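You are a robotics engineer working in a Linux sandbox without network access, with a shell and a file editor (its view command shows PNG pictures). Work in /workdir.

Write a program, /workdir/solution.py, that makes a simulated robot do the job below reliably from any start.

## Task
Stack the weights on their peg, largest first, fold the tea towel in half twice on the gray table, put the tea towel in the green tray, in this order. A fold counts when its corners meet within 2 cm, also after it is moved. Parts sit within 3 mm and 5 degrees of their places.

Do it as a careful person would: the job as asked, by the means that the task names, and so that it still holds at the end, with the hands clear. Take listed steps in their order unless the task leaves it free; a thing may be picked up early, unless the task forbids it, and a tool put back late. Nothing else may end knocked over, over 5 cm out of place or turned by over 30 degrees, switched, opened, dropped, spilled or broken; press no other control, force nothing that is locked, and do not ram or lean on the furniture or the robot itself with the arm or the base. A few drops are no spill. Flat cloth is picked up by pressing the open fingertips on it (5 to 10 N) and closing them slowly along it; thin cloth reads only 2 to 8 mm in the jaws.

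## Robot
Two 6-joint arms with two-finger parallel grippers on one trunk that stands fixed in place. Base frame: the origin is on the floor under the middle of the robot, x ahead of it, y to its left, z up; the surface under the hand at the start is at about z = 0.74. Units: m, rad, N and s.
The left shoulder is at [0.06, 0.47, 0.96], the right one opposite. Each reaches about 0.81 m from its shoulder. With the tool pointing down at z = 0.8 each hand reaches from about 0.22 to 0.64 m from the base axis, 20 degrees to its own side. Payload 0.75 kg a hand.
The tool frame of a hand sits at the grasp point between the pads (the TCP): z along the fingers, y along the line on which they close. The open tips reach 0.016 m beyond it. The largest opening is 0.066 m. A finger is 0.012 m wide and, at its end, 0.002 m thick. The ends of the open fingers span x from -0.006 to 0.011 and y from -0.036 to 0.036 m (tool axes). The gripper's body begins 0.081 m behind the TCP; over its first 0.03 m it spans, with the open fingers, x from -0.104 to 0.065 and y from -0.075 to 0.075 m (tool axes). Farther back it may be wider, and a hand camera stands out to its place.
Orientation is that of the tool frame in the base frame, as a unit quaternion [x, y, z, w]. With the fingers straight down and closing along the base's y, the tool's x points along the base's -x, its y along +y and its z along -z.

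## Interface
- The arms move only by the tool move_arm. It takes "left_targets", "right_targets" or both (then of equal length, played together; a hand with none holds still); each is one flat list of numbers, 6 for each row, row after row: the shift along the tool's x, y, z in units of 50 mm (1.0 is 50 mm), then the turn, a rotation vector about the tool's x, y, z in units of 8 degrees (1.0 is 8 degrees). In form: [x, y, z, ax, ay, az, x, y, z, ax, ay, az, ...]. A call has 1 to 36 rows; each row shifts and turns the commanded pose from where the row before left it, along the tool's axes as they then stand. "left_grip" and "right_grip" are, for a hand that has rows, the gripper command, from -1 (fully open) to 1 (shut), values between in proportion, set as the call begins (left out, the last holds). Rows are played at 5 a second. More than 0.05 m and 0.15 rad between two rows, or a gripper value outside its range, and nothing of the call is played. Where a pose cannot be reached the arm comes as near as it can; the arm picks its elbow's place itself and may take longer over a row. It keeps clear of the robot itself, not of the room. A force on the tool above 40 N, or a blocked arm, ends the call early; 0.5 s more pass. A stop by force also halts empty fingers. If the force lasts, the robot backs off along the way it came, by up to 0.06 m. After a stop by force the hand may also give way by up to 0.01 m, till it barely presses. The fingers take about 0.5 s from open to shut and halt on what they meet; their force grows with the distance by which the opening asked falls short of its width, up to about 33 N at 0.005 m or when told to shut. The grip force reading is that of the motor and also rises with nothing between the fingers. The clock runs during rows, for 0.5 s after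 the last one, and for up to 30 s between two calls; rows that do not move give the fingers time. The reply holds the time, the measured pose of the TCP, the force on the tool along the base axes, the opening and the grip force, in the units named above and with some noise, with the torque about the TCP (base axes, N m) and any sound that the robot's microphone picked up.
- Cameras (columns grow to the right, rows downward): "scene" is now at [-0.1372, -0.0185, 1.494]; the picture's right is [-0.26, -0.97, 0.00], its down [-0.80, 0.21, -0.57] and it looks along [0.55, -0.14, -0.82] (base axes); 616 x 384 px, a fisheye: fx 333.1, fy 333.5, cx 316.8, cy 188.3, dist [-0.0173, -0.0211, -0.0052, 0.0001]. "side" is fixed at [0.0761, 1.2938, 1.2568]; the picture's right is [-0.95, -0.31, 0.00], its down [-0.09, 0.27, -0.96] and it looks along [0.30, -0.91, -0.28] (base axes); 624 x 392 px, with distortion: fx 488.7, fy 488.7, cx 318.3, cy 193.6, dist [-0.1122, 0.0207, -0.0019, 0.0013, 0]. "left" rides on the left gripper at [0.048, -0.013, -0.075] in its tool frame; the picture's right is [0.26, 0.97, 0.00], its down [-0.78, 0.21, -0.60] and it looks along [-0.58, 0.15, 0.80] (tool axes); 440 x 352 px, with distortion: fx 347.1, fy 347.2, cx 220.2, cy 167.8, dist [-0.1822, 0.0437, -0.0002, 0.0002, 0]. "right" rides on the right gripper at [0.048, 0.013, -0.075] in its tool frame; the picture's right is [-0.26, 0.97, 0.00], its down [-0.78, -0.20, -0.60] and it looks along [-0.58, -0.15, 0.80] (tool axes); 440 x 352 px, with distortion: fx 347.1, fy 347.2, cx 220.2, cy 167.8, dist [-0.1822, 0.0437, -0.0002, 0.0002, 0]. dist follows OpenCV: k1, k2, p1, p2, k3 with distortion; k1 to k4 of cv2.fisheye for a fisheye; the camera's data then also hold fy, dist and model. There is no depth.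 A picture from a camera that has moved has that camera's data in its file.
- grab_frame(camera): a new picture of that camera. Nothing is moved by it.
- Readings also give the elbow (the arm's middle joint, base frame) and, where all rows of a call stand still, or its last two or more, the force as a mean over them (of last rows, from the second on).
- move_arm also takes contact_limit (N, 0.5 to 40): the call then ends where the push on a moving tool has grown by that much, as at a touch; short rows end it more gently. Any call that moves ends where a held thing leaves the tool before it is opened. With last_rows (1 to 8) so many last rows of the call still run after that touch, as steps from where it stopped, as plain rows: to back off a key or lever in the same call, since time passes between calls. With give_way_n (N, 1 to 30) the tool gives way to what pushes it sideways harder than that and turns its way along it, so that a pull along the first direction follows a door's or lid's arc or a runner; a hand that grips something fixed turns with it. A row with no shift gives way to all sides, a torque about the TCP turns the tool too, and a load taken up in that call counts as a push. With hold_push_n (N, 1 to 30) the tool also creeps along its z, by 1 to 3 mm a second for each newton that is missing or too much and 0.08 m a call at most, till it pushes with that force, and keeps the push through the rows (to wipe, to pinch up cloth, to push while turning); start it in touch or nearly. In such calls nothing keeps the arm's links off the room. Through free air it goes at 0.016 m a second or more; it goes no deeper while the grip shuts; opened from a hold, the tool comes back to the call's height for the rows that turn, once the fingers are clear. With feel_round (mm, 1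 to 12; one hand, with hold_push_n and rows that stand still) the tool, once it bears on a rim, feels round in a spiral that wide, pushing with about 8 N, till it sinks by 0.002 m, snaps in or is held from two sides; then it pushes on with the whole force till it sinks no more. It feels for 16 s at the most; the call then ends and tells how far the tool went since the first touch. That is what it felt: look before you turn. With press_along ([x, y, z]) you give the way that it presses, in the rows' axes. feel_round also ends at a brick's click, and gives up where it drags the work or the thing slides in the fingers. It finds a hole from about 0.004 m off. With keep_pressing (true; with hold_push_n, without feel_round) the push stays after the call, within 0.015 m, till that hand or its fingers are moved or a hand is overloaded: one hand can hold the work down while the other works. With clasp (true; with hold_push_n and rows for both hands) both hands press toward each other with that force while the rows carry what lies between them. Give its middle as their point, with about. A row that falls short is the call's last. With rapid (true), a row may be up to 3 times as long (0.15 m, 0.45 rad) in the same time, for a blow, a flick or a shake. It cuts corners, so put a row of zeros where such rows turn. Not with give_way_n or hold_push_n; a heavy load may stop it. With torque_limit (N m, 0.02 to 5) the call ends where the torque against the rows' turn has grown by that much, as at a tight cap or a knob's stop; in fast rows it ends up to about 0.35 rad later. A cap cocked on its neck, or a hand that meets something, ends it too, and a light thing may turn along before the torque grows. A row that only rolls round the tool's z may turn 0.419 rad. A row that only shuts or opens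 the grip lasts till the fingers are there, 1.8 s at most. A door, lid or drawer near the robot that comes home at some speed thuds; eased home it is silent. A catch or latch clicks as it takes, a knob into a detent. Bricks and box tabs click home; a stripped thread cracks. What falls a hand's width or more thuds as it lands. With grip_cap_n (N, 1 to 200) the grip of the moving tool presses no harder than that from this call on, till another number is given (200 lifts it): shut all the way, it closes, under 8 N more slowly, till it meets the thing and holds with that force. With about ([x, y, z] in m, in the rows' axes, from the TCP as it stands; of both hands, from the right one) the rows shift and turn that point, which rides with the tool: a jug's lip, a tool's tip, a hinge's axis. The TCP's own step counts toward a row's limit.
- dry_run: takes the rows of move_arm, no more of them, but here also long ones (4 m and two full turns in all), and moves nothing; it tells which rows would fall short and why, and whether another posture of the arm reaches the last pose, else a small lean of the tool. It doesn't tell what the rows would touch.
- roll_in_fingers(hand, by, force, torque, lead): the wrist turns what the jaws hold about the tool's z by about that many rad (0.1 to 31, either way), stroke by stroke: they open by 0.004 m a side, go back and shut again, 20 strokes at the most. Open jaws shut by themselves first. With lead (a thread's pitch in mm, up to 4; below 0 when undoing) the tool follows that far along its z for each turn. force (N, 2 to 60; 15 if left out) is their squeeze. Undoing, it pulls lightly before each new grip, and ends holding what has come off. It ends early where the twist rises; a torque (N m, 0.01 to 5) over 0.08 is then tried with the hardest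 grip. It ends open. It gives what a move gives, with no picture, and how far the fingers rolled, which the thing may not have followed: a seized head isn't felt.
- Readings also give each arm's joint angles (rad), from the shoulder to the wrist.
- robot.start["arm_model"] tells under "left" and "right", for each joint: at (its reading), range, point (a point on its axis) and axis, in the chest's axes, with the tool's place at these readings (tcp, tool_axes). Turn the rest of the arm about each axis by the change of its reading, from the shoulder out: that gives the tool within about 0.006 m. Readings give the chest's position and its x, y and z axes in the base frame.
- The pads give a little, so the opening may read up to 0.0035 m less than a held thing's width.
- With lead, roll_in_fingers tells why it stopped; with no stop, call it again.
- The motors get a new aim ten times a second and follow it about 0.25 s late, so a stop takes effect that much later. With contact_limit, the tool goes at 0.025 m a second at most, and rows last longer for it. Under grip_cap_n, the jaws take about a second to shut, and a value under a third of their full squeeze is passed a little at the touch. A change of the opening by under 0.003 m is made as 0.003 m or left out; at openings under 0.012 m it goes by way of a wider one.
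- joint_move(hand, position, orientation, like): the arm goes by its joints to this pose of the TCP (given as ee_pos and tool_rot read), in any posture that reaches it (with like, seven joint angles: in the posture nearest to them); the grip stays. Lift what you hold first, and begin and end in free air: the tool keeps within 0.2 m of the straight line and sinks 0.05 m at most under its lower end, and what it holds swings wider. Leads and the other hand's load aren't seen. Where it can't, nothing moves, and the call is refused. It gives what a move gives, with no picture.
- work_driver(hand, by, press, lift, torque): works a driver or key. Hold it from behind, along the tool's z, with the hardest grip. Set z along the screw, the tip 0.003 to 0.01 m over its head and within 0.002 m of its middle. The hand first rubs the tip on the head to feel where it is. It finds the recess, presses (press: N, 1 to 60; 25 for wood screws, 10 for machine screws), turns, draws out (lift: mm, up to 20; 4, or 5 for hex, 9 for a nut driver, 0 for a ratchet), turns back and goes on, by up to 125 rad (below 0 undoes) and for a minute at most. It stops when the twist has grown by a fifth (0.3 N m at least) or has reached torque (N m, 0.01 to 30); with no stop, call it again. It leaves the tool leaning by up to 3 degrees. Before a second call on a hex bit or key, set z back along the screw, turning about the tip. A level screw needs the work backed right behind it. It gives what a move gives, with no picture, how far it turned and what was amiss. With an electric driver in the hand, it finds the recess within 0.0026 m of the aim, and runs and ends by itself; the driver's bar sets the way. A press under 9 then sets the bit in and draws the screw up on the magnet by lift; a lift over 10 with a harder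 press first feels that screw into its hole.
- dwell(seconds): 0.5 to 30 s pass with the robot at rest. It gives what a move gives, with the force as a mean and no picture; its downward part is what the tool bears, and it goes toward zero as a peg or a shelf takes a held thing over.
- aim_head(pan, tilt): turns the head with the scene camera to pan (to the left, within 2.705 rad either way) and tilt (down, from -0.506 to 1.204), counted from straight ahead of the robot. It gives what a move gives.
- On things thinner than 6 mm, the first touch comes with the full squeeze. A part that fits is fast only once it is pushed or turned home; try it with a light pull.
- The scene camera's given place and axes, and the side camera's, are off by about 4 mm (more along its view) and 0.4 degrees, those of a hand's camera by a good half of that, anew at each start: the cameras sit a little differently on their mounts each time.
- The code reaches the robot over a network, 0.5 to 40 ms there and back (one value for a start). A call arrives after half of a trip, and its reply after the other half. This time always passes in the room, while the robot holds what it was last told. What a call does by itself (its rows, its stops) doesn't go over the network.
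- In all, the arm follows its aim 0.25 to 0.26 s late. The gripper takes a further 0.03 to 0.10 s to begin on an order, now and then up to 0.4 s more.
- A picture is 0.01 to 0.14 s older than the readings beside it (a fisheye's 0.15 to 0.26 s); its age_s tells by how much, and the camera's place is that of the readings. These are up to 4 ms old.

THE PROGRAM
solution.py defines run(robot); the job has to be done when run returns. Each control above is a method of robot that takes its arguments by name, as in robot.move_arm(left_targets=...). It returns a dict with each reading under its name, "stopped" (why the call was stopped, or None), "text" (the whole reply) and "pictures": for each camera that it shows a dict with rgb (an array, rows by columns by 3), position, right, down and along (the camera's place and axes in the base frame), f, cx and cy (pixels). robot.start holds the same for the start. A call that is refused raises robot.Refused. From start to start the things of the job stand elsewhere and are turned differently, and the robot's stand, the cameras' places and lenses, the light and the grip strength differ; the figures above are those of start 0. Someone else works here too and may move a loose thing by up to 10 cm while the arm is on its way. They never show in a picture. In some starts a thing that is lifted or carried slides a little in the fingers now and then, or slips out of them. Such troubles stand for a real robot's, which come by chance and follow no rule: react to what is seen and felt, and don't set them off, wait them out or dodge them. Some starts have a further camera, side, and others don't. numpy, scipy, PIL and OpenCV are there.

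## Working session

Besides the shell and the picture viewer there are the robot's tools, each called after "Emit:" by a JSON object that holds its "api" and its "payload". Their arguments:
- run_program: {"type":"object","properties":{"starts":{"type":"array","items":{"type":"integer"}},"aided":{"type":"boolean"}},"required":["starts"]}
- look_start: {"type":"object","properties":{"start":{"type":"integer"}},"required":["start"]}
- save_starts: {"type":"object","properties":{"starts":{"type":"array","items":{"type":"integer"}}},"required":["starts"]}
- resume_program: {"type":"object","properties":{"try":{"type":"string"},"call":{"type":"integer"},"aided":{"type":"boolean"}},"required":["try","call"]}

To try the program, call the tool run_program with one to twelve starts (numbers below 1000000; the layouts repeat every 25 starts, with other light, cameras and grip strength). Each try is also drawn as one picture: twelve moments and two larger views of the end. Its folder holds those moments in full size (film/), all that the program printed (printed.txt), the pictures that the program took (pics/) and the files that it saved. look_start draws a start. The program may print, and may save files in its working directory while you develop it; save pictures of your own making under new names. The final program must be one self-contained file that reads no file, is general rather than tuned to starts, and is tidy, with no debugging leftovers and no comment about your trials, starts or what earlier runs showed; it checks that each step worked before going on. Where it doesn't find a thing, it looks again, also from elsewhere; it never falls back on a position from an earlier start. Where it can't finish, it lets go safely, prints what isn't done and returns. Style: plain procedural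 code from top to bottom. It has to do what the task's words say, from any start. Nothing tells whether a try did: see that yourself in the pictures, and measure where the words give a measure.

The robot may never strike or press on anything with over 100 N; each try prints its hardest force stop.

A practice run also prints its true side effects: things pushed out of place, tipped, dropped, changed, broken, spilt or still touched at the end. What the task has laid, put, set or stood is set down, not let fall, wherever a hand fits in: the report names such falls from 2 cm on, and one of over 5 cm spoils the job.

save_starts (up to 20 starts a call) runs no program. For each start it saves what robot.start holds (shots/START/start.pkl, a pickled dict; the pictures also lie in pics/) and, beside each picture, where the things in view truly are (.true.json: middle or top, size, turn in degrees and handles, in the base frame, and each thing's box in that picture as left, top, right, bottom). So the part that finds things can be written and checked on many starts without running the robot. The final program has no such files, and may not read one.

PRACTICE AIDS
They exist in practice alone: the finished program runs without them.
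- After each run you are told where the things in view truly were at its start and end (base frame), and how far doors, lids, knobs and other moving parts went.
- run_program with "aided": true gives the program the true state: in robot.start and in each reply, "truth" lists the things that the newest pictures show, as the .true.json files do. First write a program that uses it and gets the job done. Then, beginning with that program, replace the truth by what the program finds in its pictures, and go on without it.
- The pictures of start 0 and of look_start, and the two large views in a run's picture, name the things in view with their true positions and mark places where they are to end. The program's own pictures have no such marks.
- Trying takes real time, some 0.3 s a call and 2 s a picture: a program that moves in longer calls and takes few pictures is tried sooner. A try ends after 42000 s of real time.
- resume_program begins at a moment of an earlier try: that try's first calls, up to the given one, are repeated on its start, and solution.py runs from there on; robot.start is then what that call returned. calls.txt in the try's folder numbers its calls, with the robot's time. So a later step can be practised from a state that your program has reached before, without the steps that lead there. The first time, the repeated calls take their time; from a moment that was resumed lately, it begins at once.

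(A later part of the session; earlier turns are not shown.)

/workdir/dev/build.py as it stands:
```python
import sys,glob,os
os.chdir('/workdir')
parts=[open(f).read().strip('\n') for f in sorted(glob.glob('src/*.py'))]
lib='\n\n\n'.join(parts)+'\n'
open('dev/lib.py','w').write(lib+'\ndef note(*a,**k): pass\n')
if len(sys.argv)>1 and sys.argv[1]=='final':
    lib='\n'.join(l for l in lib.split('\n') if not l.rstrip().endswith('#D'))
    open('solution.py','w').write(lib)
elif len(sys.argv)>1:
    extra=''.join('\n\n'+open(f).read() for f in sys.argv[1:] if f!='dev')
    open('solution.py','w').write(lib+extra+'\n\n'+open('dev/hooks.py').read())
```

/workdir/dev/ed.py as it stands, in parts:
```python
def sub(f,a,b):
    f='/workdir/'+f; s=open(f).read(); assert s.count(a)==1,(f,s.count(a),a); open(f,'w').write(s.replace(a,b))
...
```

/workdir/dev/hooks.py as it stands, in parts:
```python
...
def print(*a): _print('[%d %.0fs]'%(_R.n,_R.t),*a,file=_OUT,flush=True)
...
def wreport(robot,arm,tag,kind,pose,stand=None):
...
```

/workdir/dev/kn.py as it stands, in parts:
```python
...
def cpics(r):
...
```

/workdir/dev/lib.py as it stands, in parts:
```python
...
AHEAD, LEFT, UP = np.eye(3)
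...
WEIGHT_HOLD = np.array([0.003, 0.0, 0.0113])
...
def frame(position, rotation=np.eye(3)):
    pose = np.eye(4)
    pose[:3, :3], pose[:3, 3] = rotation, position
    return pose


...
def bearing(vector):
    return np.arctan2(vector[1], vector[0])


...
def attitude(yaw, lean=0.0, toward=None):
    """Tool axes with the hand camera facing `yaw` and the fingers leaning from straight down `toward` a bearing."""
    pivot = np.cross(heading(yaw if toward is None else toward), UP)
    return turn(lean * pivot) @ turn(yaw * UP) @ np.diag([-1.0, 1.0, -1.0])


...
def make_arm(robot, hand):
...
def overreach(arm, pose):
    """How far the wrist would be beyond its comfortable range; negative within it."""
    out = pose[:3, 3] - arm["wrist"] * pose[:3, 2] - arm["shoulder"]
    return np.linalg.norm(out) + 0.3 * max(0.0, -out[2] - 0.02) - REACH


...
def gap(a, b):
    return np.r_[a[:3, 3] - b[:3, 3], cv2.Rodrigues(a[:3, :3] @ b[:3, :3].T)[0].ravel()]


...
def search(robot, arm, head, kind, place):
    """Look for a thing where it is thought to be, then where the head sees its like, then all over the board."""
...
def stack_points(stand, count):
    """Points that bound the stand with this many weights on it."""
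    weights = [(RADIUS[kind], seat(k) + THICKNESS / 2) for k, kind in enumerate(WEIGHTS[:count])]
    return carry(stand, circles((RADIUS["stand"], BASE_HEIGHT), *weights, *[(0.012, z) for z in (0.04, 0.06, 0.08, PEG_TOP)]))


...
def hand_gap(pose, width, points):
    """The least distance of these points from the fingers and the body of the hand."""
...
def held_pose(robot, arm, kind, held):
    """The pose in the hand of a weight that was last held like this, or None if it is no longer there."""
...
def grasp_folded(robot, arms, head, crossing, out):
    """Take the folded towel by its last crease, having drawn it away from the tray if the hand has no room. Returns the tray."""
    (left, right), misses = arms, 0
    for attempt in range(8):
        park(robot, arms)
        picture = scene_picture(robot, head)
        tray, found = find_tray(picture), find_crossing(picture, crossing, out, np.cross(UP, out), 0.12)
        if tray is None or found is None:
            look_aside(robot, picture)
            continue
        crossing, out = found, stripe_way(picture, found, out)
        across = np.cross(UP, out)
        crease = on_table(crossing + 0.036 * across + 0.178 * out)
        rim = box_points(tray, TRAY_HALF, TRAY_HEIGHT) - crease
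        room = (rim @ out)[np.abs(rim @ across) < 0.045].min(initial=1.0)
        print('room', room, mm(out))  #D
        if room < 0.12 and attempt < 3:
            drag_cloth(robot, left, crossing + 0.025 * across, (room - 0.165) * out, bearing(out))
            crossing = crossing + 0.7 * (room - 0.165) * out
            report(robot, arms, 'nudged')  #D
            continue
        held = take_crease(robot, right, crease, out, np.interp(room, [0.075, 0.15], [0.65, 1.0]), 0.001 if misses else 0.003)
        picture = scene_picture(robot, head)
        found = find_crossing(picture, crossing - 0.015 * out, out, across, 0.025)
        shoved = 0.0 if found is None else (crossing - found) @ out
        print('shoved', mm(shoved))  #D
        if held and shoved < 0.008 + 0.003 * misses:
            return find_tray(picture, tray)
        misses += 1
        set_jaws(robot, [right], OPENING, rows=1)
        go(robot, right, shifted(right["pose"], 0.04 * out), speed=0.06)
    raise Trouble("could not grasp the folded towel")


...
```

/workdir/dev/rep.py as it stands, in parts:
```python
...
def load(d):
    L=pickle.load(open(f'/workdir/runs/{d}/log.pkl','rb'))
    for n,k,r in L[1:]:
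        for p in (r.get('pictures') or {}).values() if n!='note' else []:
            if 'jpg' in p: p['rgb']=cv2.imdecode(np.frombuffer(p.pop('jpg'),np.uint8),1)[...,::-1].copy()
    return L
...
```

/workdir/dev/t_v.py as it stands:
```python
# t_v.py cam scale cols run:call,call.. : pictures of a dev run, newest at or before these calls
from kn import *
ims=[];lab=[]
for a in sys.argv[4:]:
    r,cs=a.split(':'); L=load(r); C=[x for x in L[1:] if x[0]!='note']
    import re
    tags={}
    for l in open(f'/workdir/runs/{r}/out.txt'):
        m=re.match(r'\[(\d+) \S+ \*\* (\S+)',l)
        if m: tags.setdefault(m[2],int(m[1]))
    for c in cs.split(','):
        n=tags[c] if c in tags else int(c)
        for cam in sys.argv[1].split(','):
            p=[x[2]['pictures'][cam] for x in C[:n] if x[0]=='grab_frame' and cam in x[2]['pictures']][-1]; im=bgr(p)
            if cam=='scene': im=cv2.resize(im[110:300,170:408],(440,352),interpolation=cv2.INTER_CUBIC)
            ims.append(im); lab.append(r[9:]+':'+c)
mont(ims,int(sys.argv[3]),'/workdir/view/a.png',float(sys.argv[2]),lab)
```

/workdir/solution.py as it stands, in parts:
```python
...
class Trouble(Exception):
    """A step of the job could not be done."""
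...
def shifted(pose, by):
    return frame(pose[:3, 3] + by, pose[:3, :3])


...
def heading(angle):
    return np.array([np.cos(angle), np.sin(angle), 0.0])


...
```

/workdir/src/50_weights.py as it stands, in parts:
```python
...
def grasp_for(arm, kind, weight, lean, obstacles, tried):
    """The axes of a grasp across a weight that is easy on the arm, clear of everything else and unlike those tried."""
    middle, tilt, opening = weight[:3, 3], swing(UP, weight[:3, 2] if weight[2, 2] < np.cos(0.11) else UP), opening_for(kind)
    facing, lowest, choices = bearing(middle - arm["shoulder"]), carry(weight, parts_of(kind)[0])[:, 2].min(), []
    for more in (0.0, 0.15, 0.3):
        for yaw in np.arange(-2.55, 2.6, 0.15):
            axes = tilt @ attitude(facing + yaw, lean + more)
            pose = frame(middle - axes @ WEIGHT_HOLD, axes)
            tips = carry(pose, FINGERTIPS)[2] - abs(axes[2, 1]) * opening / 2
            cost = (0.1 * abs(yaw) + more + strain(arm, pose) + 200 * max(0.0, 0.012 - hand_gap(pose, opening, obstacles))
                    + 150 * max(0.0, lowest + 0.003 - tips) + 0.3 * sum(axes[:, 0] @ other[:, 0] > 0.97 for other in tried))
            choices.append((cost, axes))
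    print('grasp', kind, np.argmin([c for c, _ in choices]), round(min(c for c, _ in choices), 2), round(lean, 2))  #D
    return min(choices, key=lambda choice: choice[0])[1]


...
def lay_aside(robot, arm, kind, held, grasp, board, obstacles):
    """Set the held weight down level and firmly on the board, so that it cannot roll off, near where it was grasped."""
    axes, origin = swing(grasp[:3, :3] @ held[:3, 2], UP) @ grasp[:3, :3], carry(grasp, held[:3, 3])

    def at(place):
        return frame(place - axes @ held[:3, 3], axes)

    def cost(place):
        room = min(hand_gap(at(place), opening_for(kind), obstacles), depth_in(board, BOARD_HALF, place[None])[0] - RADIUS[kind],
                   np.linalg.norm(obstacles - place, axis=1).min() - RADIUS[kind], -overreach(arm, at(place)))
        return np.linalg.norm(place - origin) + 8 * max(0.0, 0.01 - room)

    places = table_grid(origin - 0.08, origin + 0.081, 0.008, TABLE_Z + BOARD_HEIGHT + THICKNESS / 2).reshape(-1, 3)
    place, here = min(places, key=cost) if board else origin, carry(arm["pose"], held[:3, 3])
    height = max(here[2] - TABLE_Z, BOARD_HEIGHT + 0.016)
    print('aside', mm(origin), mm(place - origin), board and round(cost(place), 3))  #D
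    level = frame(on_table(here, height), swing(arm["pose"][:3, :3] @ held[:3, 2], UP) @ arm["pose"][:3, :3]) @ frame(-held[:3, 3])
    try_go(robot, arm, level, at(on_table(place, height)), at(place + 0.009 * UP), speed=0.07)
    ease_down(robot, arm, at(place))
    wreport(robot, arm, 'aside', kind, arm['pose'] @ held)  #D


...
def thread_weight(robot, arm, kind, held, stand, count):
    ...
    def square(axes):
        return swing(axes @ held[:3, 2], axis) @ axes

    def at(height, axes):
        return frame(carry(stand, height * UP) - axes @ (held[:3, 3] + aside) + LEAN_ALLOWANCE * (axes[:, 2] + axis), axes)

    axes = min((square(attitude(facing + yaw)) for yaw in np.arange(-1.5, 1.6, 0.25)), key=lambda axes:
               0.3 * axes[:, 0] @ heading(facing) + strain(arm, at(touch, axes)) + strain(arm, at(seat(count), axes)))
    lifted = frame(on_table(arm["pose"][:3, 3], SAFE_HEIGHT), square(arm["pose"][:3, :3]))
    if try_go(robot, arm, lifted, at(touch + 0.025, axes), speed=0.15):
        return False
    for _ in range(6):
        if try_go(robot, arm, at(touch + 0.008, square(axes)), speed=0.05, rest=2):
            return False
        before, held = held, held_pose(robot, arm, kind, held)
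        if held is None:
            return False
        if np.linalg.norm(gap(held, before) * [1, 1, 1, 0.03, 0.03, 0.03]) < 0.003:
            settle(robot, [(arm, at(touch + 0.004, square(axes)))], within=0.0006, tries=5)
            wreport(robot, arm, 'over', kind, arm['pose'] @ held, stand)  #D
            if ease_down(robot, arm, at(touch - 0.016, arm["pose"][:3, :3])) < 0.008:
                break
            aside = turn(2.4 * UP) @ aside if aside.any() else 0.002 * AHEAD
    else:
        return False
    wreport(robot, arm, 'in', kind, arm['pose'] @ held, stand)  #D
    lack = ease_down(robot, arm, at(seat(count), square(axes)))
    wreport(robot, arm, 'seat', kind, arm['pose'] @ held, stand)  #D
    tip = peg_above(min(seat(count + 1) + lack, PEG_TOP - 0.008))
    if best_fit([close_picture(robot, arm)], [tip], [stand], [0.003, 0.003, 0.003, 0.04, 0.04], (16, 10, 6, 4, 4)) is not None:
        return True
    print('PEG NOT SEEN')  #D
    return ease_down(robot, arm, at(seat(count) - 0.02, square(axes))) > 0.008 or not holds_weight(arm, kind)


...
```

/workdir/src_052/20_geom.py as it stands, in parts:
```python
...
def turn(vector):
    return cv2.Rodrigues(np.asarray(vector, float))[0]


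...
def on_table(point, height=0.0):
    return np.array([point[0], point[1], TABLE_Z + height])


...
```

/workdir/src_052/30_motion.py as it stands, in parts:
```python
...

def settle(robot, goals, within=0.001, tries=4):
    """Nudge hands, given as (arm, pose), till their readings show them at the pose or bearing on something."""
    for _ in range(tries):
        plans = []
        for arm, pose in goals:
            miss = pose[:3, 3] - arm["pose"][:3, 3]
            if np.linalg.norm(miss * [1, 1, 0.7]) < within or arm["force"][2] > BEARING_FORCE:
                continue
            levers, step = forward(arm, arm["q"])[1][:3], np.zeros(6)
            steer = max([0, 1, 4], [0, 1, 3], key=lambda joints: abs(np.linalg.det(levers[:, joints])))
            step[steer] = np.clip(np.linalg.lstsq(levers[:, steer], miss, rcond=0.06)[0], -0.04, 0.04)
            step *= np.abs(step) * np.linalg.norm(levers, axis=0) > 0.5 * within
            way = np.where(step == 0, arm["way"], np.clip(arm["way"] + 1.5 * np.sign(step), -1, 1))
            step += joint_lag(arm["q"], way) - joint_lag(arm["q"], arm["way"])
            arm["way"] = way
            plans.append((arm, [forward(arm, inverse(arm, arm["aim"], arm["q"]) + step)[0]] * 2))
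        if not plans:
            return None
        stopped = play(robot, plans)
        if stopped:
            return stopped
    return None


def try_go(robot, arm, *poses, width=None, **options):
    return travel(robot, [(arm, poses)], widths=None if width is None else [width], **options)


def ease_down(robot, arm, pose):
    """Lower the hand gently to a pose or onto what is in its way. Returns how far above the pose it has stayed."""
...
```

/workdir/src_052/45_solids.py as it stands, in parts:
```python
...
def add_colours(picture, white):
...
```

```bash
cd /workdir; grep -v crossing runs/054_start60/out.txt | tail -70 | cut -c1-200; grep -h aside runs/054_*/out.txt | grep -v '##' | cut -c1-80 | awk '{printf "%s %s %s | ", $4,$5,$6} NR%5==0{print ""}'
```

```text
[38 42s] misfit [0.96 0.08 0.1  0.16 0.16 0.1  0.09 0.09 0.09 0.11 0.13 0.09 0.11 0.09 0.1  0.07 0.09 0.13 0.12 0.11 0.13 0.07 0.09]
[38 42s] head 4 [[-2,2,0],[-3,3,0],[-4,2,0],[-4,3,0]]
[40 48s] box 0.95 (array([0.45  , 0.344 , 0.7445]), np.float64(2.0))
[44 55s] fit [0.96 0.94 0.95] [ 1.1 -0.6 -3.4] [ 8.9 -5.7]
[44 55s] ## seen stand w65.9 F [-5,2,-1] err [-4.8,0.9,-1.2] tilt 11/10
[48 61s] fit [1.] [ 0.2 -1.2  0.6] [ 8.7 -5.4]
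[48 61s] ## peg stand w65.9 F [1,-1,0] err [-4.7,-0.0,-0.5] tilt 10/10
[48 61s] place [-0.019  0.026  0.003] [-0.026  0.03  -0.042]
[52 67s] ## grip stand w9.0 F [2,0,11] err [-4.7,-0.0,-0.5] tilt 10/11
[56 72s] ## set stand w9.0 F [-8,2,3] err [-4.9,-0.4,-2.0] tilt 0/0
[62 79s] fit [0.96 0.92 1.  ] [ 2.1 -2.6 -2.2] [ 0.3 -0. ]
[62 79s] ## seen stand w65.9 F [-6,2,-1] err [-4.4,0.4,-2.2] tilt 0/0
[66 85s] fit [0.94] [-0.1 -0.6  0.5] [0.1 0.1]
[66 85s] ## peg stand w65.9 F [-1,0,1] err [-4.7,-0.1,-1.7] tilt 0/0
[66 85s] place [ 0.    -0.001  0.002] [-0.026  0.03  -0.042]
[70 90s] fit [0.88 0.99 0.91] [-0.4  0.9 -1.2] [-1.5  0.6]
[70 90s] ## seen blue w65.9 F [-3,0,-1] err [-3.4,0.9,-3.2] tilt 2/0
[70 90s] grasp blue 17 0.04 0.15
[72 93s] fit [0.94 0.99 1.  ] [-0.9 -0.6 -1.1] [0.  0.5]
[72 93s] ## ready blue w65.9 F [2,0,2] err [-4.3,0.3,-4.3] tilt 1/0
[75 97s] ## at blue w65.9 F [-4,0,2] inhand [3.0,0.0,11.3] [-8.4  0.5] err [-5.1,0.2,-2.9] tilt 1/0
[78 100s] fit [0.95 0.98 1.  ] [ 0.5 -0.4 -1.4] [-0.5  0.5]
[78 100s] ## held blue w55.4 F [0,-1,-6] inhand [2.8,-0.2,14.2] [-7.5  0.2] err [-5.0,-0.6,-5.4] tilt 1/0
[78 100s] aside [449,340,749] [0,0,7] 0.007
[80 103s] ## aside blue w55.4 F [-4,1,0] err [-4.9,0.2,-5.5] tilt 0/1
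[86 110s] fit [0.95 0.94 1.  ] [ 2.2 -1.3 -0.4] [ 0.3 -0. ]
[86 110s] ## seen stand w65.5 F [-6,2,-1] err [-4.4,0.5,-2.1] tilt 0/0
[90 116s] fit [0.97] [ 0.3 -0.6  0. ] [-0.2 -0.1]
[90 116s] ## peg stand w65.5 F [2,0,2] err [-4.4,-0.1,-2.1] tilt 0/0
[94 121s] fit [0.92 0.98 0.91] [-1.   0.9 -0.3] [-1.5  0.7]
[94 121s] ## seen blue w65.5 F [-4,1,0] err [-3.3,0.9,-3.5] tilt 2/0
[94 121s] grasp blue 19 0.06 0.15
[96 125s] fit [0.92 0.99 1.  ] [-1.4 -1.  -0.7] [0.  0.5]
[96 125s] ## ready blue w65.5 F [2,0,1] err [-4.7,-0.2,-4.2] tilt 1/0
[100 130s] ## at blue w65.5 F [-2,1,1] inhand [3.0,0.0,11.3] [-8.6  0.5] err [-3.0,-1.1,-3.9] tilt 1/0
[103 133s] fit [0.98 0.99 1.  ] [-0.8 -0.3 -1.4] [-0.6  0.1]
[103 133s] ## held blue w57.3 F [1,0,-6] inhand [4.4,-0.4,12.6] [-7.4  0.4] err [-4.6,0.1,-5.1] tilt 1/0
[106 138s] fit [0.99 0.98 1.  ] [ 0.1  0.  -0.2] [ 0.2 -0.1]
[112 143s] ## over blue w57.3 F [6,-2,-3] inhand [4.3,-0.3,12.8] [-7.3  0.5] est [2.0,-0.3,102.8] err [-4.5,0.5,-3.3] tilt 0/1 true [2,-1,104] 0
[114 146s] ## in blue w55.0 F [-2,1,4] est [5.6,-0.8,90.5] err [-4.9,1.1,-3.6] tilt 2/50 true [6,-1,92] 0
[115 148s]    [call 115 stopped: stopped in row 10 (left hand): the force on the tool changed by as much as was asked; the commanded pose now lies on the row's line, as far along as the tool got]
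[116 148s] ## seat blue w54.6 F [1,0,4] est [19.0,-2.4,88.9] err [-5.5,0.5,-5.2] tilt 5/59 true [13,-2,91] 8
[117 148s] fit [0.28] [ 0.1  0.3 -0.6] [-0.1  0.2]
[117 148s] PEG NOT SEEN
[118 151s]    [call 118 stopped: stopped in row 10 (left hand): the force on the tool changed by as much as was asked; the commanded pose now lies on the row's line, as far along as the tool got]
[124 158s] fit [0.69 0.86 0.84] [ 15.3  -8.5 -21.1] [-0.  0.]
[128 164s] fit [0.86 1.   1.  ] [ 11.3  -6.4 -21.1] [-0.7 -0.2]
[128 164s] ## seen blue w65.5 F [-7,2,-1] err [-5.0,1.5,-2.2] tilt 1/180
[132 171s] fit [0.11] [-0.6 -2.9 -0. ] [-0.9  0.1]
[137 177s] fit [0.53 0.48 0.42] [ 4.8 -4.6 -9. ] [ 1.6 -3.7]
[141 183s] fit [0.87 0.99 1.  ] [ 11.6  -6.5 -21.1] [-0.8  0. ]
[141 183s] ## seen blue w65.5 F [-1,1,1] err [-4.7,1.4,-2.2] tilt 1/180
[145 189s] fit [0.07] [4.2 0.2 0. ] [-0.8 -0.3]
[150 195s] fit [0.96 0.95 0.99] [ 1.1 -2.4  0. ] [0.3 0. ]
[150 195s] ## seen stand w65.5 F [-6,2,-1] err [-4.0,0.5,-2.1] tilt 0/0
[154 201s] fit [0.94] [ 0.2 -0.   0. ] [ 0.1 -0. ]
[154 201s] ## peg stand w65.5 F [-1,0,1] err [-3.9,0.4,-2.1] tilt 0/0
[164 216s] fit [0.89 1.   1.  ] [ 4.3 -1.6 -8.2] [-1.1  0.1]
[164 216s] ## seen blue w65.5 F [-2,1,1] err [-4.7,1.4,-2.8] tilt 1/180
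[164 216s] grasp blue 84 9.99 0.15
[166 220s] fit [0.96 0.98 1.  ] [-1.3 -1.1  0.5] [-0.7  1. ]
[166 220s] ## ready blue w65.5 F [-3,1,2] err [-6.0,0.3,-2.3] tilt 1/180
[174 229s] ## at blue w65.9 F [-8,3,2] inhand [3.0,0.0,11.3] [-23.9   0.2] err [-6.4,1.9,-1.3] tilt 1/180
[177 232s] fit [0.91 0.9  1.  ] [ 0.3 -0.8 -0.9] [-0.9  1.2]
[177 232s] ## held blue w56.2 F [9,-2,-6] inhand [2.5,-0.3,13.5] [-23.1  -0.4] err [-5.8,-0.2,-2.6] tilt 2/179
[178 234s]    [call 178 stopped: stopped in row 6 (left hand): the arm was blocked; the commanded pose is now the measured one]
[179 236s]    [call 179 stopped: stopped in row 5 (left hand): the arm was blocked; the commanded pose is now the measured one]
[180 237s]    [call 180 stopped: stopped in row 5 (left hand): the arm was blocked; the commanded pose is now the measured one]
[180 237s] Not done: stacking the weights, folding the tea towel, putting the tea towel in the tray (stopped in row 5 (left hand): the arm was blocked; the commanded pose is now the measured one).
[183 245s] real 285 s, cpu 21 s
[383,425,754] [0,-32,2] 0.032 | [431,294,756] [0,0,0] 0.0 | [289,289,751] [48,0,5] 0.048 | [534,412,754] [0,-8,2] 0.008 | [623,417,745] [-56,-8,11] 0.058 | 
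[344,278,752] [64,0,4] 0.064 | [530,191,754] [0,48,2] 0.048 | [481,297,755] [0,0,1] 0.001 | [580,358,755] [0,0,1] 0.001 | [388,189,751] [8,40,5] 0.041 | 
[301,419,756] [56,0,0] 0.056 | [422,284,753] [-32,56,3] 0.07 | [293,319,754] [56,24,2] 0.061 | [447,370,757] [0,0,-1] 0.001 | [547,385,754] [0,0,2] 0.002 | 
[454,307,750] [0,0,6] 0.006 | [612,394,749] [-48,-8,7] 0.05 | [334,273,751] [0,8,5] 0.014 | [610,315,747] [-40,0,9] 0.041 | [424,249,750] [0,24,6] 0.025 | 
[449,341,750] [0,0,6] 0.006 | [436,244,749] [-8,40,7] 0.043 | [373,336,754] [0,0,2] 0.002 | [286,300,748] [48,0,8] 0.049 | [612,381,747] [-48,0,9] 0.049 | 
[533,450,748] [8,-32,8] 0.037 | [345,386,757] [40,0,-1] 0.04 | [476,317,756] [0,24,0] 0.024 | [536,411,756] [0,0,0] 0.0 | [333,297,753] [40,32,3] 0.051 | 
[414,282,751] [-8,40,5] 0.047 | [313,403,752] [48,-40,4] 0.063 | [524,407,754] [0,-8,2] 0.008 | [416,354,752] [0,0,4] 0.004 | [477,282,753] [0,0,3] 0.006 | 
[620,443,751] [-24,-32,5] 0.042 | [449,340,749] [0,0,7] 0.007 | 
```

```bash
cd /workdir/dev && python3 - <<'E'
from kn import *
L=load('054_start60'); C=[x for x in L[1:] if x[0]!='note']
for n in [*range(106,121),*range(174,184)]:
    x=C[n-1]; r=x[2]
    if x[0]!='move_arm': continue
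    rows=np.reshape(x[1].get('left_targets',[0]*6),(-1,6))
    print(n,len(rows),(rows[:,:3].sum(0)*50).round(1),x[1].get('contact_limit'), r.get('left_ee_pos'), r.get('left_width'), r.get('left_ft_force'),r.get('left_joint angles'))
E
python3 t_v.py left 1.0 4 054_start60:106,117,123,124,166,177; python3 - <<'E'
import re,glob,json,numpy as np
np.set_printoptions(suppress=True,linewidth=200,precision=1)
R=[]
for f in sorted(glob.glob('/workdir/runs/05[1-4]_start*/out.txt')):
    ov=None
    for l in open(f):
        m=re.search(r'## (over|in) (\w+) .*est (\S+) err \S+ tilt (\d+)/(\d+) true (\S+) (\d+)',l)
        if not m: continue
        v=(json.loads(m[3]),json.loads(m[6]),int(m[5]))
        if m[1]=='over':
            if ov: print('retry',f[14:-8],m[2],ov)
            ov=v
        else:
            R.append([*ov[0][:2],*ov[1][:2],*v[0][:2],*v[1][:2],v[2]]); 
            if np.hypot(*ov[1][:2])>2.1 or v[2]>4 and v[2]<170: print(f[14:-8],m[2],ov,v)
            ov=None
R=np.array(R); print(len(R),R.mean(0),R.std(0))
print(np.percentile(np.hypot(R[:,0],R[:,1]),[50,75,90,97,100]),np.percentile(np.hypot(R[:,2],R[:,3]),[50,75,90,97,100]))
E
```

```text
107 2 [-1.4  2.7  2.7] None [0.5944, 0.2668, 0.8678] 0.0573 [-3.3, 2.5, -1.6] [0.349, 0.744, 0.0, 1.084, 0.044, 1.14, -0.021]
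108 2 [ 1.5 -0.   0.6] None [0.5948, 0.2668, 0.8663] 0.0573 [-1.7, 0.8, -1.4] [0.349, 0.747, 0.0, 1.084, 0.044, 1.138, -0.021]
109 2 [ -4.2  -0.6 -16.7] None [0.5925, 0.2677, 0.8662] 0.0573 [4.1, -1.3, -2.7] [0.349, 0.745, 0.0, 1.084, 0.042, 1.148, -0.021]
110 2 [-4.4 -0.2 -5.8] None [0.5954, 0.2669, 0.8668] 0.0573 [7.0, -1.7, -3.5] [0.349, 0.745, 0.0, 1.084, 0.044, 1.136, -0.023]
111 2 [ 2.2 -0.1 -0.6] None [0.5953, 0.267, 0.8669] 0.0573 [5.8, -2.2, -3.2] [0.349, 0.745, 0.0, 1.084, 0.044, 1.136, -0.023]
113 6 [ 9.9  1.3 42. ] 16 [0.5987, 0.2669, 0.8548] 0.055 [-2.4, 0.9, 4.2] [0.349, 0.757, 0.0, 1.107, 0.037, 1.08, -0.014]
115 17 [11.8  2.8 62.6] 16 [0.6114, 0.2662, 0.8539] 0.0546 [0.8, 0.3, 4.1] [0.344, 0.759, 0.0, 1.115, 0.033, 1.007, -0.016]
118 21 [34.  -1.6 85.9] 16 [0.6173, 0.2666, 0.8532] 0.0546 [-3.0, 1.3, 0.9] [0.344, 0.759, 0.0, 1.122, 0.024, 0.967, -0.014]
119 1 [0. 0. 0.] None [0.6173, 0.2665, 0.8533] 0.0655 [-1.5, 1.3, -0.2] [0.344, 0.759, 0.0, 1.122, 0.024, 0.967, -0.014]
120 5 [-22.5  -0.2 -46.9] None [0.621, 0.2661, 0.8826] 0.0655 [0.0, 0.4, -2.8] [0.342, 0.73, 0.0, 1.08, 0.021, 1.021, -0.014]
174 2 [ 2.3 -1.4  0.7] None [0.6792, 0.2471, 0.7647] 0.0659 [-7.5, 2.6, 1.9] [0.271, 1.086, 0.0, 0.852, 0.349, 0.792, -0.698]
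175 1 [0. 0. 0.] None [0.68, 0.2469, 0.7646] 0.0562 [1.6, 1.0, 5.9] [0.271, 1.087, 0.0, 0.85, 0.356, 0.789, -0.707]
176 5 [-25.7  -1.3 -31.7] None [0.6761, 0.2461, 0.7682] 0.0562 [8.8, -2.4, -5.8] [0.274, 1.072, 0.0, 0.867, 0.346, 0.798, -0.693]
178 10 [  18.8  -29.3 -139.4] None [0.6585, 0.2486, 0.7938] 0.0562 [-4.2, 1.1, -2.6] [0.281, 1.037, 0.0, 0.813, 0.281, 0.998, -0.602]
179 5 [ -48.5   -5.5 -111.4] None [0.6463, 0.2527, 0.7984] 0.0562 [4.3, -0.1, -1.8] [0.281, 1.033, 0.0, 0.789, 0.265, 1.1, -0.571]
180 5 [ -52.5   -3.7 -105.3] None [0.6412, 0.2563, 0.7983] 0.0562 [3.9, -1.7, -1.9] [0.281, 1.03, 0.0, 0.792, 0.248, 1.129, -0.553]
181 8 [ 7.3  4.3 26.7] 16 [0.6447, 0.256, 0.7797] 0.0554 [2.3, 0.8, 0.4] [0.281, 1.061, 0.0, 0.796, 0.25, 1.08, -0.564]
182 3 [0. 0. 0.] None [0.6446, 0.256, 0.7776] 0.0659 [2.7, -0.2, 0.7] [0.281, 1.061, 0.0, 0.801, 0.251, 1.073, -0.567]
183 20 [ 398.9  203.7 -350.1] None [0.2753, 0.6584, 1.0065] 0.0659 [1.4, 1.2, -3.0] [-0.77, -0.258, 0.0, 2.03, 0.073, 1.318, -0.778]
051_start157 red ([-0.2, -0.3, 103.0], [-2, -1, 106], 2) ([-0.3, 0.3, 84.0], [0, 0, 87], 2)
051_start208 orange ([1.0, -0.9, 102.9], [3, 1, 105], 3) ([0.4, -1.6, 85.7], [2, 0, 87], 3)
051_start208 red ([1.1, -0.6, 102.5], [-1, -1, 106], 5) ([1.5, -0.3, 83.7], [0, 0, 87], 5)
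051_start213 purple ([1.8, 1.0, 103.0], [-1, -2, 107], 1) ([3.3, 2.3, 85.7], [0, -1, 89], 0)
051_start213 red ([-2.6, -1.5, 101.9], [-5, 2, 105], 4) ([2.1, -3.2, 86.9], [0, 1, 90], 3)
051_start217 blue ([1.3, -0.1, 102.6], [9, 0, 104], 10) ([2.4, 0.8, 82.5], [6, 0, 84], 9)
051_start217 orange ([0.9, -0.2, 103.6], [7, -1, 105], 10) ([1.9, -0.7, 87.0], [6, -1, 89], 10)
051_start217 purple ([1.3, -0.6, 103.2], [7, -1, 105], 10) ([1.2, -0.1, 84.7], [5, -1, 87], 10)
051_start217 yellow ([1.3, -0.1, 101.5], [7, -1, 104], 10) ([2.6, -0.8, 84.8], [6, -1, 88], 10)
051_start217 red ([1.3, -0.4, 103.3], [8, -1, 106], 13) ([2.7, -0.6, 84.0], [6, -1, 87], 13)
052_start213 purple ([-0.4, -2.4, 103.3], [-3, -1, 105], 2) ([1.1, -1.9, 86.2], [-1, 0, 88], 1)
052_start213 yellow ([0.3, -1.5, 100.7], [-2, -2, 103], 1) ([1.4, -0.4, 83.0], [-1, -1, 85], 1)
052_start213 red ([0.0, -3.4, 103.7], [-3, 0, 107], 3) ([1.8, -2.4, 84.5], [0, 1, 87], 3)
052_start216 red ([1.0, -1.1, 102.7], [-3, -1, 107], 1) ([1.5, 0.2, 86.4], [-1, 0, 91], 1)
052_start221 orange ([0.9, -0.4, 102.6], [2, -1, 104], 1) ([-0.2, -0.3, 83.1], [1, -1, 84], 1)
052_start227 yellow ([-2.0, -0.9, 100.7], [-2, -1, 103], 3) ([-0.2, -0.0, 84.7], [-1, 0, 87], 5)
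retry 053_start229 blue ([1.4, 0.9, 103.1], [1, 1, 105], 2)
053_start229 purple ([-0.2, 1.6, 103.0], [-2, 2, 106], 1) ([1.3, -1.0, 83.6], [-1, 0, 87], 7)
053_start230 red ([1.3, -0.6, 102.5], [-3, 0, 108], 4) ([3.3, -0.0, 90.6], [-1, 1, 95], 1)
053_start232 red ([2.8, -0.6, 103.6], [2, -1, 106], 2) ([1.1, -0.4, 81.6], [0, -1, 85], 2)
053_start233 blue ([2.3, 0.4, 104.2], [3, 0, 106], 1) ([2.1, 0.1, 84.4], [1, 0, 86], 1)
retry 053_start233 orange ([1.2, -1.1, 105.3], [1, -1, 107], 2)
053_start233 orange ([2.1, -0.4, 104.2], [2, -1, 107], 6) ([1.2, 0.6, 84.2], [0, 0, 86], 6)
053_start233 purple ([2.2, -1.0, 102.6], [2, -2, 105], 2) ([3.5, -1.0, 86.5], [3, -2, 91], 30)
053_start233 yellow ([-0.4, -1.2, 102.7], [-2, -2, 106], 1) ([1.3, -1.2, 85.1], [0, -1, 88], 1)
053_start234 blue ([1.4, 0.9, 102.9], [2, 1, 104], 2) ([1.1, 0.5, 82.8], [1, 1, 85], 2)
053_start236 red ([-0.2, -0.4, 102.7], [-2, -1, 107], 2) ([0.0, 0.2, 83.4], [-1, 0, 88], 1)
053_start237 blue ([1.8, -0.9, 103.7], [2, -1, 105], 1) ([0.8, -1.2, 84.4], [0, -1, 86], 1)
053_start238 purple ([1.9, 0.3, 103.8], [2, -1, 105], 2) ([0.7, 0.9, 82.0], [1, -1, 83], 1)
053_start238 red ([0.4, -1.6, 103.3], [-2, 1, 106], 5) ([1.9, -2.6, 84.5], [-1, 0, 87], 4)
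054_start235 blue ([0.6, -0.7, 104.3], [1, -2, 105], 1) ([0.5, -1.5, 82.7], [1, -1, 84], 2)
054_start237 orange ([1.4, -0.5, 106.0], [2, -1, 108], 1) ([1.1, -0.7, 85.4], [0, -1, 87], 1)
retry 054_start237 yellow ([1.0, 1.3, 103.8], [1, 1, 106], 1)
054_start239 orange ([2.4, 0.1, 109.6], [3, 0, 110], 1) ([-0.1, -0.2, 85.1], [0, 0, 86], 1)
054_start60 blue ([2.0, -0.3, 102.8], [2, -1, 104], 1) ([5.6, -0.8, 90.5], [6, -1, 92], 50)
215 [ 0.7 -0.2  0.3 -0.3  0.9 -0.2  0.4 -0.3  3.4] [ 0.8  0.6  1.6  0.8  0.9  0.7  1.2  0.7 12.7]
[1.  1.4 1.9 2.4 4.2] [1.  1.4 2.2 3.2 9. ]
```

View /workdir/view/a.png

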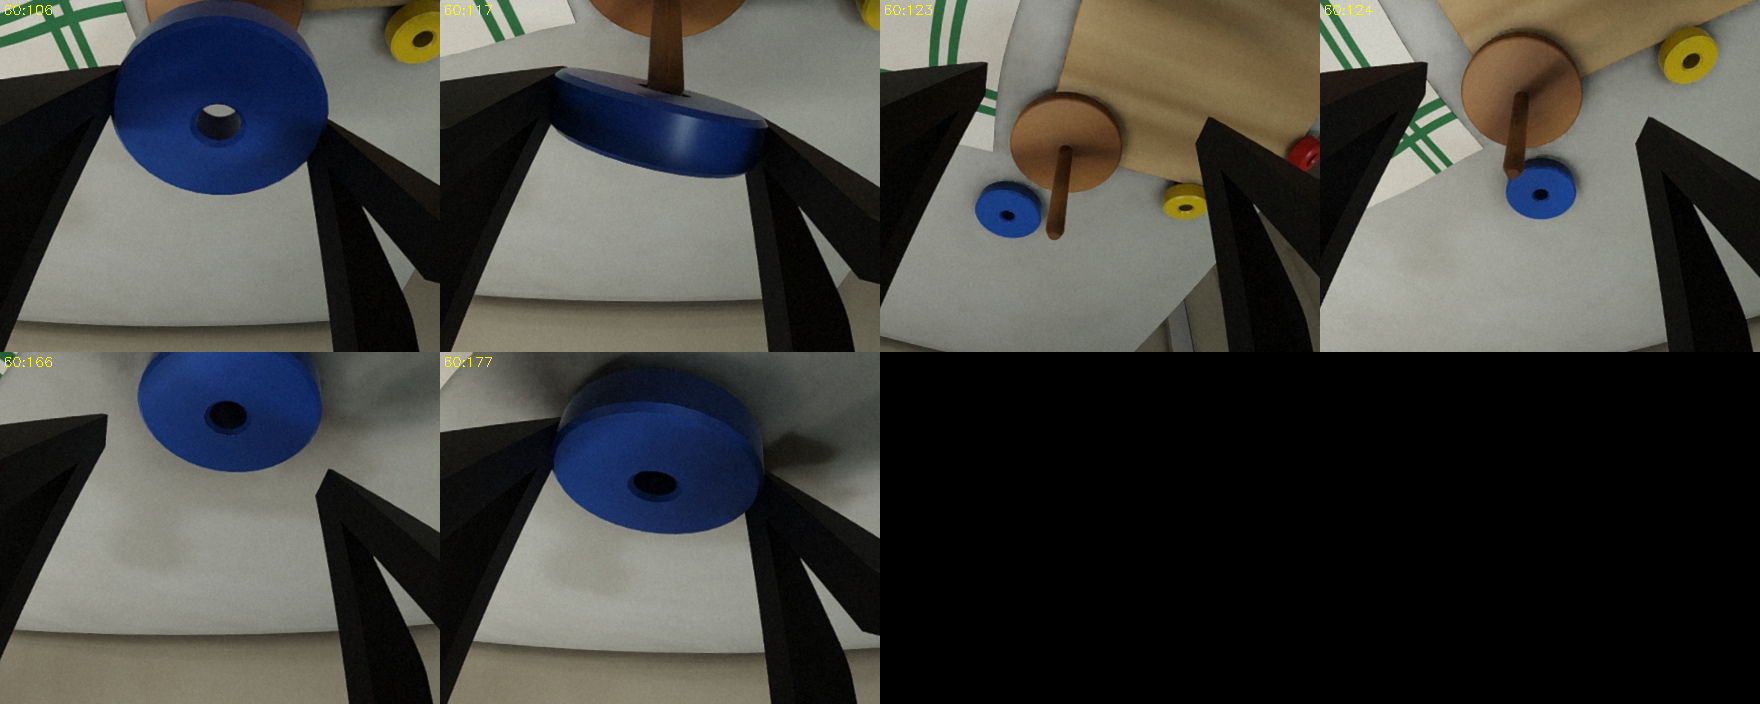

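```bash
cd /workdir && python3 dev/build.py && cat src/45_solids.py | sed -n '/^def best_fit/,/^def /p;/^def parts_of/,/^def /p' ; cd dev && cat > t_in.py <<'E'
from kn import *
import glob,re
from multiprocessing import Pool
def one(r):
    arms,P,tags=cpics(r); L=load(r); out=[]; c=0
    tl=[re.search(r'tilt (\d+)/(\d+)',l) for l in open(f'/workdir/runs/{r}/out.txt') if '## in ' in l]
    last=None;k=0
    for n,kw,x in L[1:]:
        if n!='note':
            c+=1
            if 'left_width' in x: last=x
            continue
        if kw=='w' and x['what']=='in':
            p=[p for p in P if p['call']==c+1 and p['hand']=='left']
            if not p: continue
            p=p[0]; held=np.linalg.inv(x['hand'])@x['pose']; arm=dict(arms[0],width=last['left_width'])
            lib.close_picture=lambda robot,arm:add_colours(p,arm['white'])
            h=lib.held_pose(None,arm,x['kind'],held)
            out.append((r,x['kind'],None if h is None else (gap(h,held)*[1000,1000,1000,57,57,57]).round(1),tl[k][2])); k+=1
    return out
if __name__=='__main__':
    rs=[d[14:] for d in sorted(glob.glob('/workdir/runs/05[1-4]_start*'))]
    R=sum(Pool(4).map(one,rs),[]); G=np.array([x[2] for x in R if x[2] is not None])
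    print(len(R),len(G),G.mean(0).round(1),G.std(0).round(1))
    for x in R:
        if x[2] is None or np.abs(x[2][:3]).max()>2.5 or np.abs(x[2][3:]).max()>5: print(x)
E
nproc; timeout 570 python3 t_in.py; python3 - <<'E'
import re,glob,json,numpy as np
W=["blue","orange","purple","yellow","red"]; R=[]
for f in sorted(glob.glob('/workdir/runs/05[1-4]_start*/out.txt')):
    for l in open(f):
        m=re.search(r'## seat (\w+) .*est (\S+)',l)
        if m: R.append(json.loads(m[2])[2]-19-14*W.index(m[1]))
        if 'PEG NOT' in l: print(f,l)
print(np.sort(R)[-8:].round(1),np.median(R))
E
```

```text
def parts_of(kind):
    """The convex parts whose outlines show: of a weight about its middle, of the stand about its foot."""
    rim, top = RADIUS[kind] - 0.0004, THICKNESS / 2 - 0.0004
    if kind == "stand":
        top = BASE_HEIGHT - 0.0004
        return [circles((rim, 0.0004), (rim, top)), circles((rim, top)), peg_above(top)]
    return [circles((rim, -top), (rim, top)), circles((rim, top)), circles((BORE, top))]


def peg_above(height):
def best_fit(pictures, parts, guesses, slack, windows=(10, 7, 5, 3, 2, 2)):
    """The best of the fits that begin at these poses, or None if even that misses much of the outlines."""
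    pose, shares = max((fit_solid(pictures, parts, guess, slack, windows) for guess in guesses), key=lambda fit: fit[1].sum())
    print('fit', shares.round(2), (gap(pose, guesses[0])[:3] * 1000).round(1), np.degrees(pose[:2, 2]).round(1))  #D
    pictures[-1]['shares'] = shares  #D
    return pose if min(shares[0], shares.mean()) > 0.55 else None


def tilted(pose, most):
2
215 213 [ 0.  -0.   0.   0.  -0.2  0. ] [0.3 0.1 0.6 0.4 1.1 0.1]
('051_start213', 'yellow', array([ -1.2,   0.1,   3.6,  -0.3, -11.7,   0.1]), '2')
('053_start229', 'purple', array([ 2.1, -0.1, -1.9,  0.1, -5.5,  0. ]), '7')
('053_start231', 'purple', array([-2.3,  0.3,  5.1, -0.2, -8.5,  0.3]), '2')
('053_start233', 'purple', None, '30')
('053_start238', 'purple', array([-2. ,  0.3,  2.7, -0.3, -0.4,  0.1]), '1')
('054_start60', 'blue', None, '50')
/workdir/runs/051_start157/out.txt [250 315s] PEG NOT SEEN

/workdir/runs/051_start215/out.txt [251 303s] PEG NOT SEEN

/workdir/runs/051_start217/out.txt [213 304s] PEG NOT SEEN

/workdir/runs/051_start217/out.txt [319 444s] PEG NOT SEEN

/workdir/runs/052_start221/out.txt [228 291s] PEG NOT SEEN

/workdir/runs/052_start223/out.txt [234 289s] PEG NOT SEEN

/workdir/runs/052_start226/out.txt [249 302s] PEG NOT SEEN

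/workdir/runs/052_start228/out.txt [240 302s] PEG NOT SEEN

/workdir/runs/053_start231/out.txt [250 307s] PEG NOT SEEN

/workdir/runs/053_start233/out.txt [179 239s] PEG NOT SEEN

/workdir/runs/054_start225/out.txt [387 504s] PEG NOT SEEN

/workdir/runs/054_start237/out.txt [422 551s] PEG NOT SEEN

/workdir/runs/054_start60/out.txt [117 148s] PEG NOT SEEN

[ 2.9  3.1  3.3  3.3  4.   9.4 35.4 69.9] 0.7000000000000028
```

```bash
cd /workdir/dev && cat > t_far.py <<'E'
from kn import *
r='054_start60'; arms,P,tags=cpics(r); L=load(r); W=[x for n,k,x in L[1:] if n=='note' and k=='w']; arm=arms[0]
stand=[w for w in W if w['what']=='peg'][-1]['pose']; weight=[w for w in W if w['what']=='seen'][-1]['pose']
obs=stack_points(stand,0); middle=weight[:3,3]; facing=bearing(middle-arm['shoulder']); print(middle,stand[:3,3])
for more in (0,.15,.3,.45,.6):
    o=[]
    for yaw in np.arange(-1.65,1.7,.3):
        axes=attitude(facing+yaw,.15+more); pose=frame(middle-axes@WEIGHT_HOLD,axes)
        o.append('%3d/%3d'%(overreach(arm,pose)*1000,hand_gap(pose,.066,obs)*1000))
    print(more,*o)
for w in W:
    if w['what'] in('held','over'): print(w['what'],round(overreach(arm,w['hand'])*1000))
E
python3 t_far.py; cd ..; python3 - <<'E'
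import sys; sys.path.insert(0,'/workdir/dev')
import os; os.chdir('/workdir/dev')
from kn import *
import glob
R=[]
for d in sorted(glob.glob('/workdir/runs/05[1-4]_start*')):
    L=load(d[14:]); rob=types.SimpleNamespace(start=L[0][2]); arm=make_arm(rob,'left')
    for n,k,w in L[1:]:
        if n=='note' and k=='w' and w['what'] in('held','over','seat'): R.append((round(overreach(arm,w['hand'])*1000),d[14:],w['what'],w['kind']))
print(sorted(R)[-14:])
E
```

```text
[0.6743 0.2424 0.7442] [0.588  0.2704 0.7469]
0  73/  2  64/  0  56/ -9  49/-19  44/-14  41/ -5  41/ -3  44/-10  49/-19  56/-11  64/ -1  73/  3
0.15  77/  2  59/  1  42/-10  28/-22  17/-27  11/-21  11/-20  17/-27  28/-27  42/-15  59/ -1  77/  3
0.3  84/  2  58/  2  32/-11   9/-23  -6/-36 -15/-36 -15/-36  -6/-36   9/-28  32/-15  58/  0  84/  3
0.45  96/  6  62/  1  27/-10  -2/-25 -25/-42 -37/-45 -37/-45 -25/-45  -2/-28  27/-15  62/  0  96/  4
0.6 110/  9  68/  1  27/ -8 -10/-25 -38/-43 -54/-54 -54/-55 -38/-47 -10/-28  27/-14  68/ -2 110/  7
held -204
held -200
over -35
held -11
[(-12, '053_start230', 'over', 'yellow'), (-11, '054_start60', 'held', 'blue'), (-10, '051_start217', 'over', 'red'), (-10, '054_start234', 'held', 'orange'), (-10, '054_start234', 'held', 'yellow'), (-9, '051_start214', 'held', 'red'), (-9, '053_start234', 'held', 'orange'), (-9, '053_start234', 'held', 'yellow'), (-9, '054_start239', 'held', 'red'), (-8, '053_start239', 'held', 'red'), (-6, '051_start205', 'over', 'blue'), (6, '053_start238', 'held', 'red'), (7, '052_start213', 'held', 'red'), (9, '051_start213', 'held', 'red')]
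```

```bash
cd /workdir/dev && python3 - <<'E'
from ed import *
f='src/50_weights.py'
sub(f,'''    for _ in range(6):
        if try_go(robot, arm, at(touch + 0.008, square(axes)), speed=0.05, rest=2):
            return False
        before, held = held, held_pose(robot, arm, kind, held)
        if held is None:
            return False
        if np.linalg.norm(gap(held, before) * [1, 1, 1, 0.03, 0.03, 0.03]) < 0.003:
            settle(robot, [(arm, at(touch + 0.004, square(axes)))], within=0.0006, tries=5)
            wreport(robot, arm, 'over', kind, arm['pose'] @ held, stand)  #D
            if ease_down(robot, arm, at(touch - 0.016, arm["pose"][:3, :3])) < 0.008:
                break
            aside = turn(2.4 * UP) @ aside if aside.any() else 0.002 * AHEAD
    else:
        return False
    wreport(robot, arm, 'in', kind, arm['pose'] @ held, stand)  #D
''','''    for attempt in range(8):
        if try_go(robot, arm, at(touch + 0.008, square(axes)), speed=0.05, rest=2):
            return False
        before, held = held, held_pose(robot, arm, kind, held)
        if held is None:
            return False
        if np.linalg.norm(gap(held, before) * [1, 1, 1, 0.03, 0.03, 0.03]) > 0.003:
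            continue
        settle(robot, [(arm, at(touch + 0.004, square(axes)))], within=0.0006, tries=6, leeway=0.003)
        miss = (arm["pose"] - at(touch + 0.004, arm["pose"][:3, :3]))[:2, 3]
        print('miss', (miss * 1000).round(1))  #D
        if np.linalg.norm(miss) > 0.0011 + 0.0003 * attempt:
            continue
        wreport(robot, arm, 'over', kind, arm['pose'] @ held, stand)  #D
        if ease_down(robot, arm, at(touch - 0.016, arm["pose"][:3, :3])) < 0.008:
            break
        aside = turn(2.4 * UP) @ aside if aside.any() else 0.002 * AHEAD
    else:
        return False
    wreport(robot, arm, 'in', kind, arm['pose'] @ held, stand)  #D
    # A weight that catches on the peg's tip swivels between the fingers instead of going down.
    entered = held_pose(robot, arm, kind, held)
    if entered is None or np.linalg.norm(gap(entered, held)[3:]) > 0.35:
        print('SWIVELLED')  #D
        return False
''')
sub(f,'''at(on_table(place, height)), at(place + 0.009 * UP), speed=0.07)''','''at(on_table(place, height)), at(on_table(place, min(height, 0.04))), speed=0.07)''')
sub(f,'for more in (0.0, 0.15, 0.3):','for more in (0.0, 0.15, 0.3, 0.45):')
f='src/30_motion.py'
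sub(f,'''def settle(robot, goals, within=0.001, tries=4):
    """Nudge hands, given as (arm, pose), till their readings show them at the pose or bearing on something."""''','''def settle(robot, goals, within=0.001, tries=4, leeway=0.0):
    """Nudge hands, given as (arm, pose), till they are at the pose, with some leeway in height, or bear on something."""''')
sub(f,'''            miss = pose[:3, 3] - arm["pose"][:3, 3]
''','''            miss = pose[:3, 3] - arm["pose"][:3, 3]
            miss[2] *= abs(miss[2]) > leeway
''')
E
sed -n '/^def gap/,/^def /p' ../src/20_geom.py; sed -n '/^def thread_weight/,/^def stack/p' ../src/50_weights.py
```

```text
def thread_weight(robot, arm, kind, held, stand, count):
    """Carry the held weight over the peg and down it to its seat. Returns whether it got there."""
    axis, facing = stand[:3, 2], bearing(stand[:3, 3] - arm["shoulder"])
    touch, aside = PEG_TOP + THICKNESS / 2, np.zeros(3)

    def square(axes):
        return swing(axes @ held[:3, 2], axis) @ axes

    def at(height, axes):
        return frame(carry(stand, height * UP) - axes @ (held[:3, 3] + aside) + LEAN_ALLOWANCE * (axes[:, 2] + axis), axes)

    axes = min((square(attitude(facing + yaw)) for yaw in np.arange(-1.5, 1.6, 0.25)), key=lambda axes:
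               0.3 * axes[:, 0] @ heading(facing) + strain(arm, at(touch, axes)) + strain(arm, at(seat(count), axes)))
    lifted = frame(on_table(arm["pose"][:3, 3], SAFE_HEIGHT), square(arm["pose"][:3, :3]))
    if try_go(robot, arm, lifted, at(touch + 0.025, axes), speed=0.15):
        return False
    for attempt in range(8):
        if try_go(robot, arm, at(touch + 0.008, square(axes)), speed=0.05, rest=2):
            return False
        before, held = held, held_pose(robot, arm, kind, held)
        if held is None:
            return False
        if np.linalg.norm(gap(held, before) * [1, 1, 1, 0.03, 0.03, 0.03]) > 0.003:
            continue
        settle(robot, [(arm, at(touch + 0.004, square(axes)))], within=0.0006, tries=6, leeway=0.003)
        miss = (arm["pose"] - at(touch + 0.004, arm["pose"][:3, :3]))[:2, 3]
        print('miss', (miss * 1000).round(1))  #D
        if np.linalg.norm(miss) > 0.0011 + 0.0003 * attempt:
            continue
        wreport(robot, arm, 'over', kind, arm['pose'] @ held, stand)  #D
        if ease_down(robot, arm, at(touch - 0.016, arm["pose"][:3, :3])) < 0.008:
            break
        aside = turn(2.4 * UP) @ aside if aside.any() else 0.002 * AHEAD
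    else:
        return False
    wreport(robot, arm, 'in', kind, arm['pose'] @ held, stand)  #D
    # A weight that catches on the peg's tip swivels between the fingers instead of going down.
    entered = held_pose(robot, arm, kind, held)
    if entered is None or np.linalg.norm(gap(entered, held)[3:]) > 0.35:
        print('SWIVELLED')  #D
        return False
    lack = ease_down(robot, arm, at(seat(count), square(axes)))
    wreport(robot, arm, 'seat', kind, arm['pose'] @ held, stand)  #D
    tip = peg_above(min(seat(count + 1) + lack, PEG_TOP - 0.008))
    if best_fit([close_picture(robot, arm)], [tip], [stand], [0.003, 0.003, 0.003, 0.04, 0.04], (16, 10, 6, 4, 4)) is not None:
        return True
    print('PEG NOT SEEN')  #D
    return ease_down(robot, arm, at(seat(count) - 0.02, square(axes))) > 0.008 or not holds_weight(arm, kind)


def stack_weights(robot, arm, head):
```

```bash
cd /workdir && cat > exp/w4.py <<'E'
_thread=thread_weight; TH={}
def thread_weight(robot, arm, kind, held, stand, count):
    n=TH[kind]=TH.get(kind,0)+1
    if n==1 and kind in('blue','purple','red'):
        print('FORCED'); stand=shifted(stand,(-.0025 if kind=='purple' else .0025)*heading(bearing(stand[:3,3]-arm['shoulder'])))
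    return _thread(robot, arm, kind, held, stand, count)
def fold_towel(*a): raise Trouble('weights only')
E
python3 dev/build.py exp/w4.py && python3 -c "import ast;ast.parse(open('solution.py').read())"
```

```text
(no output)
```

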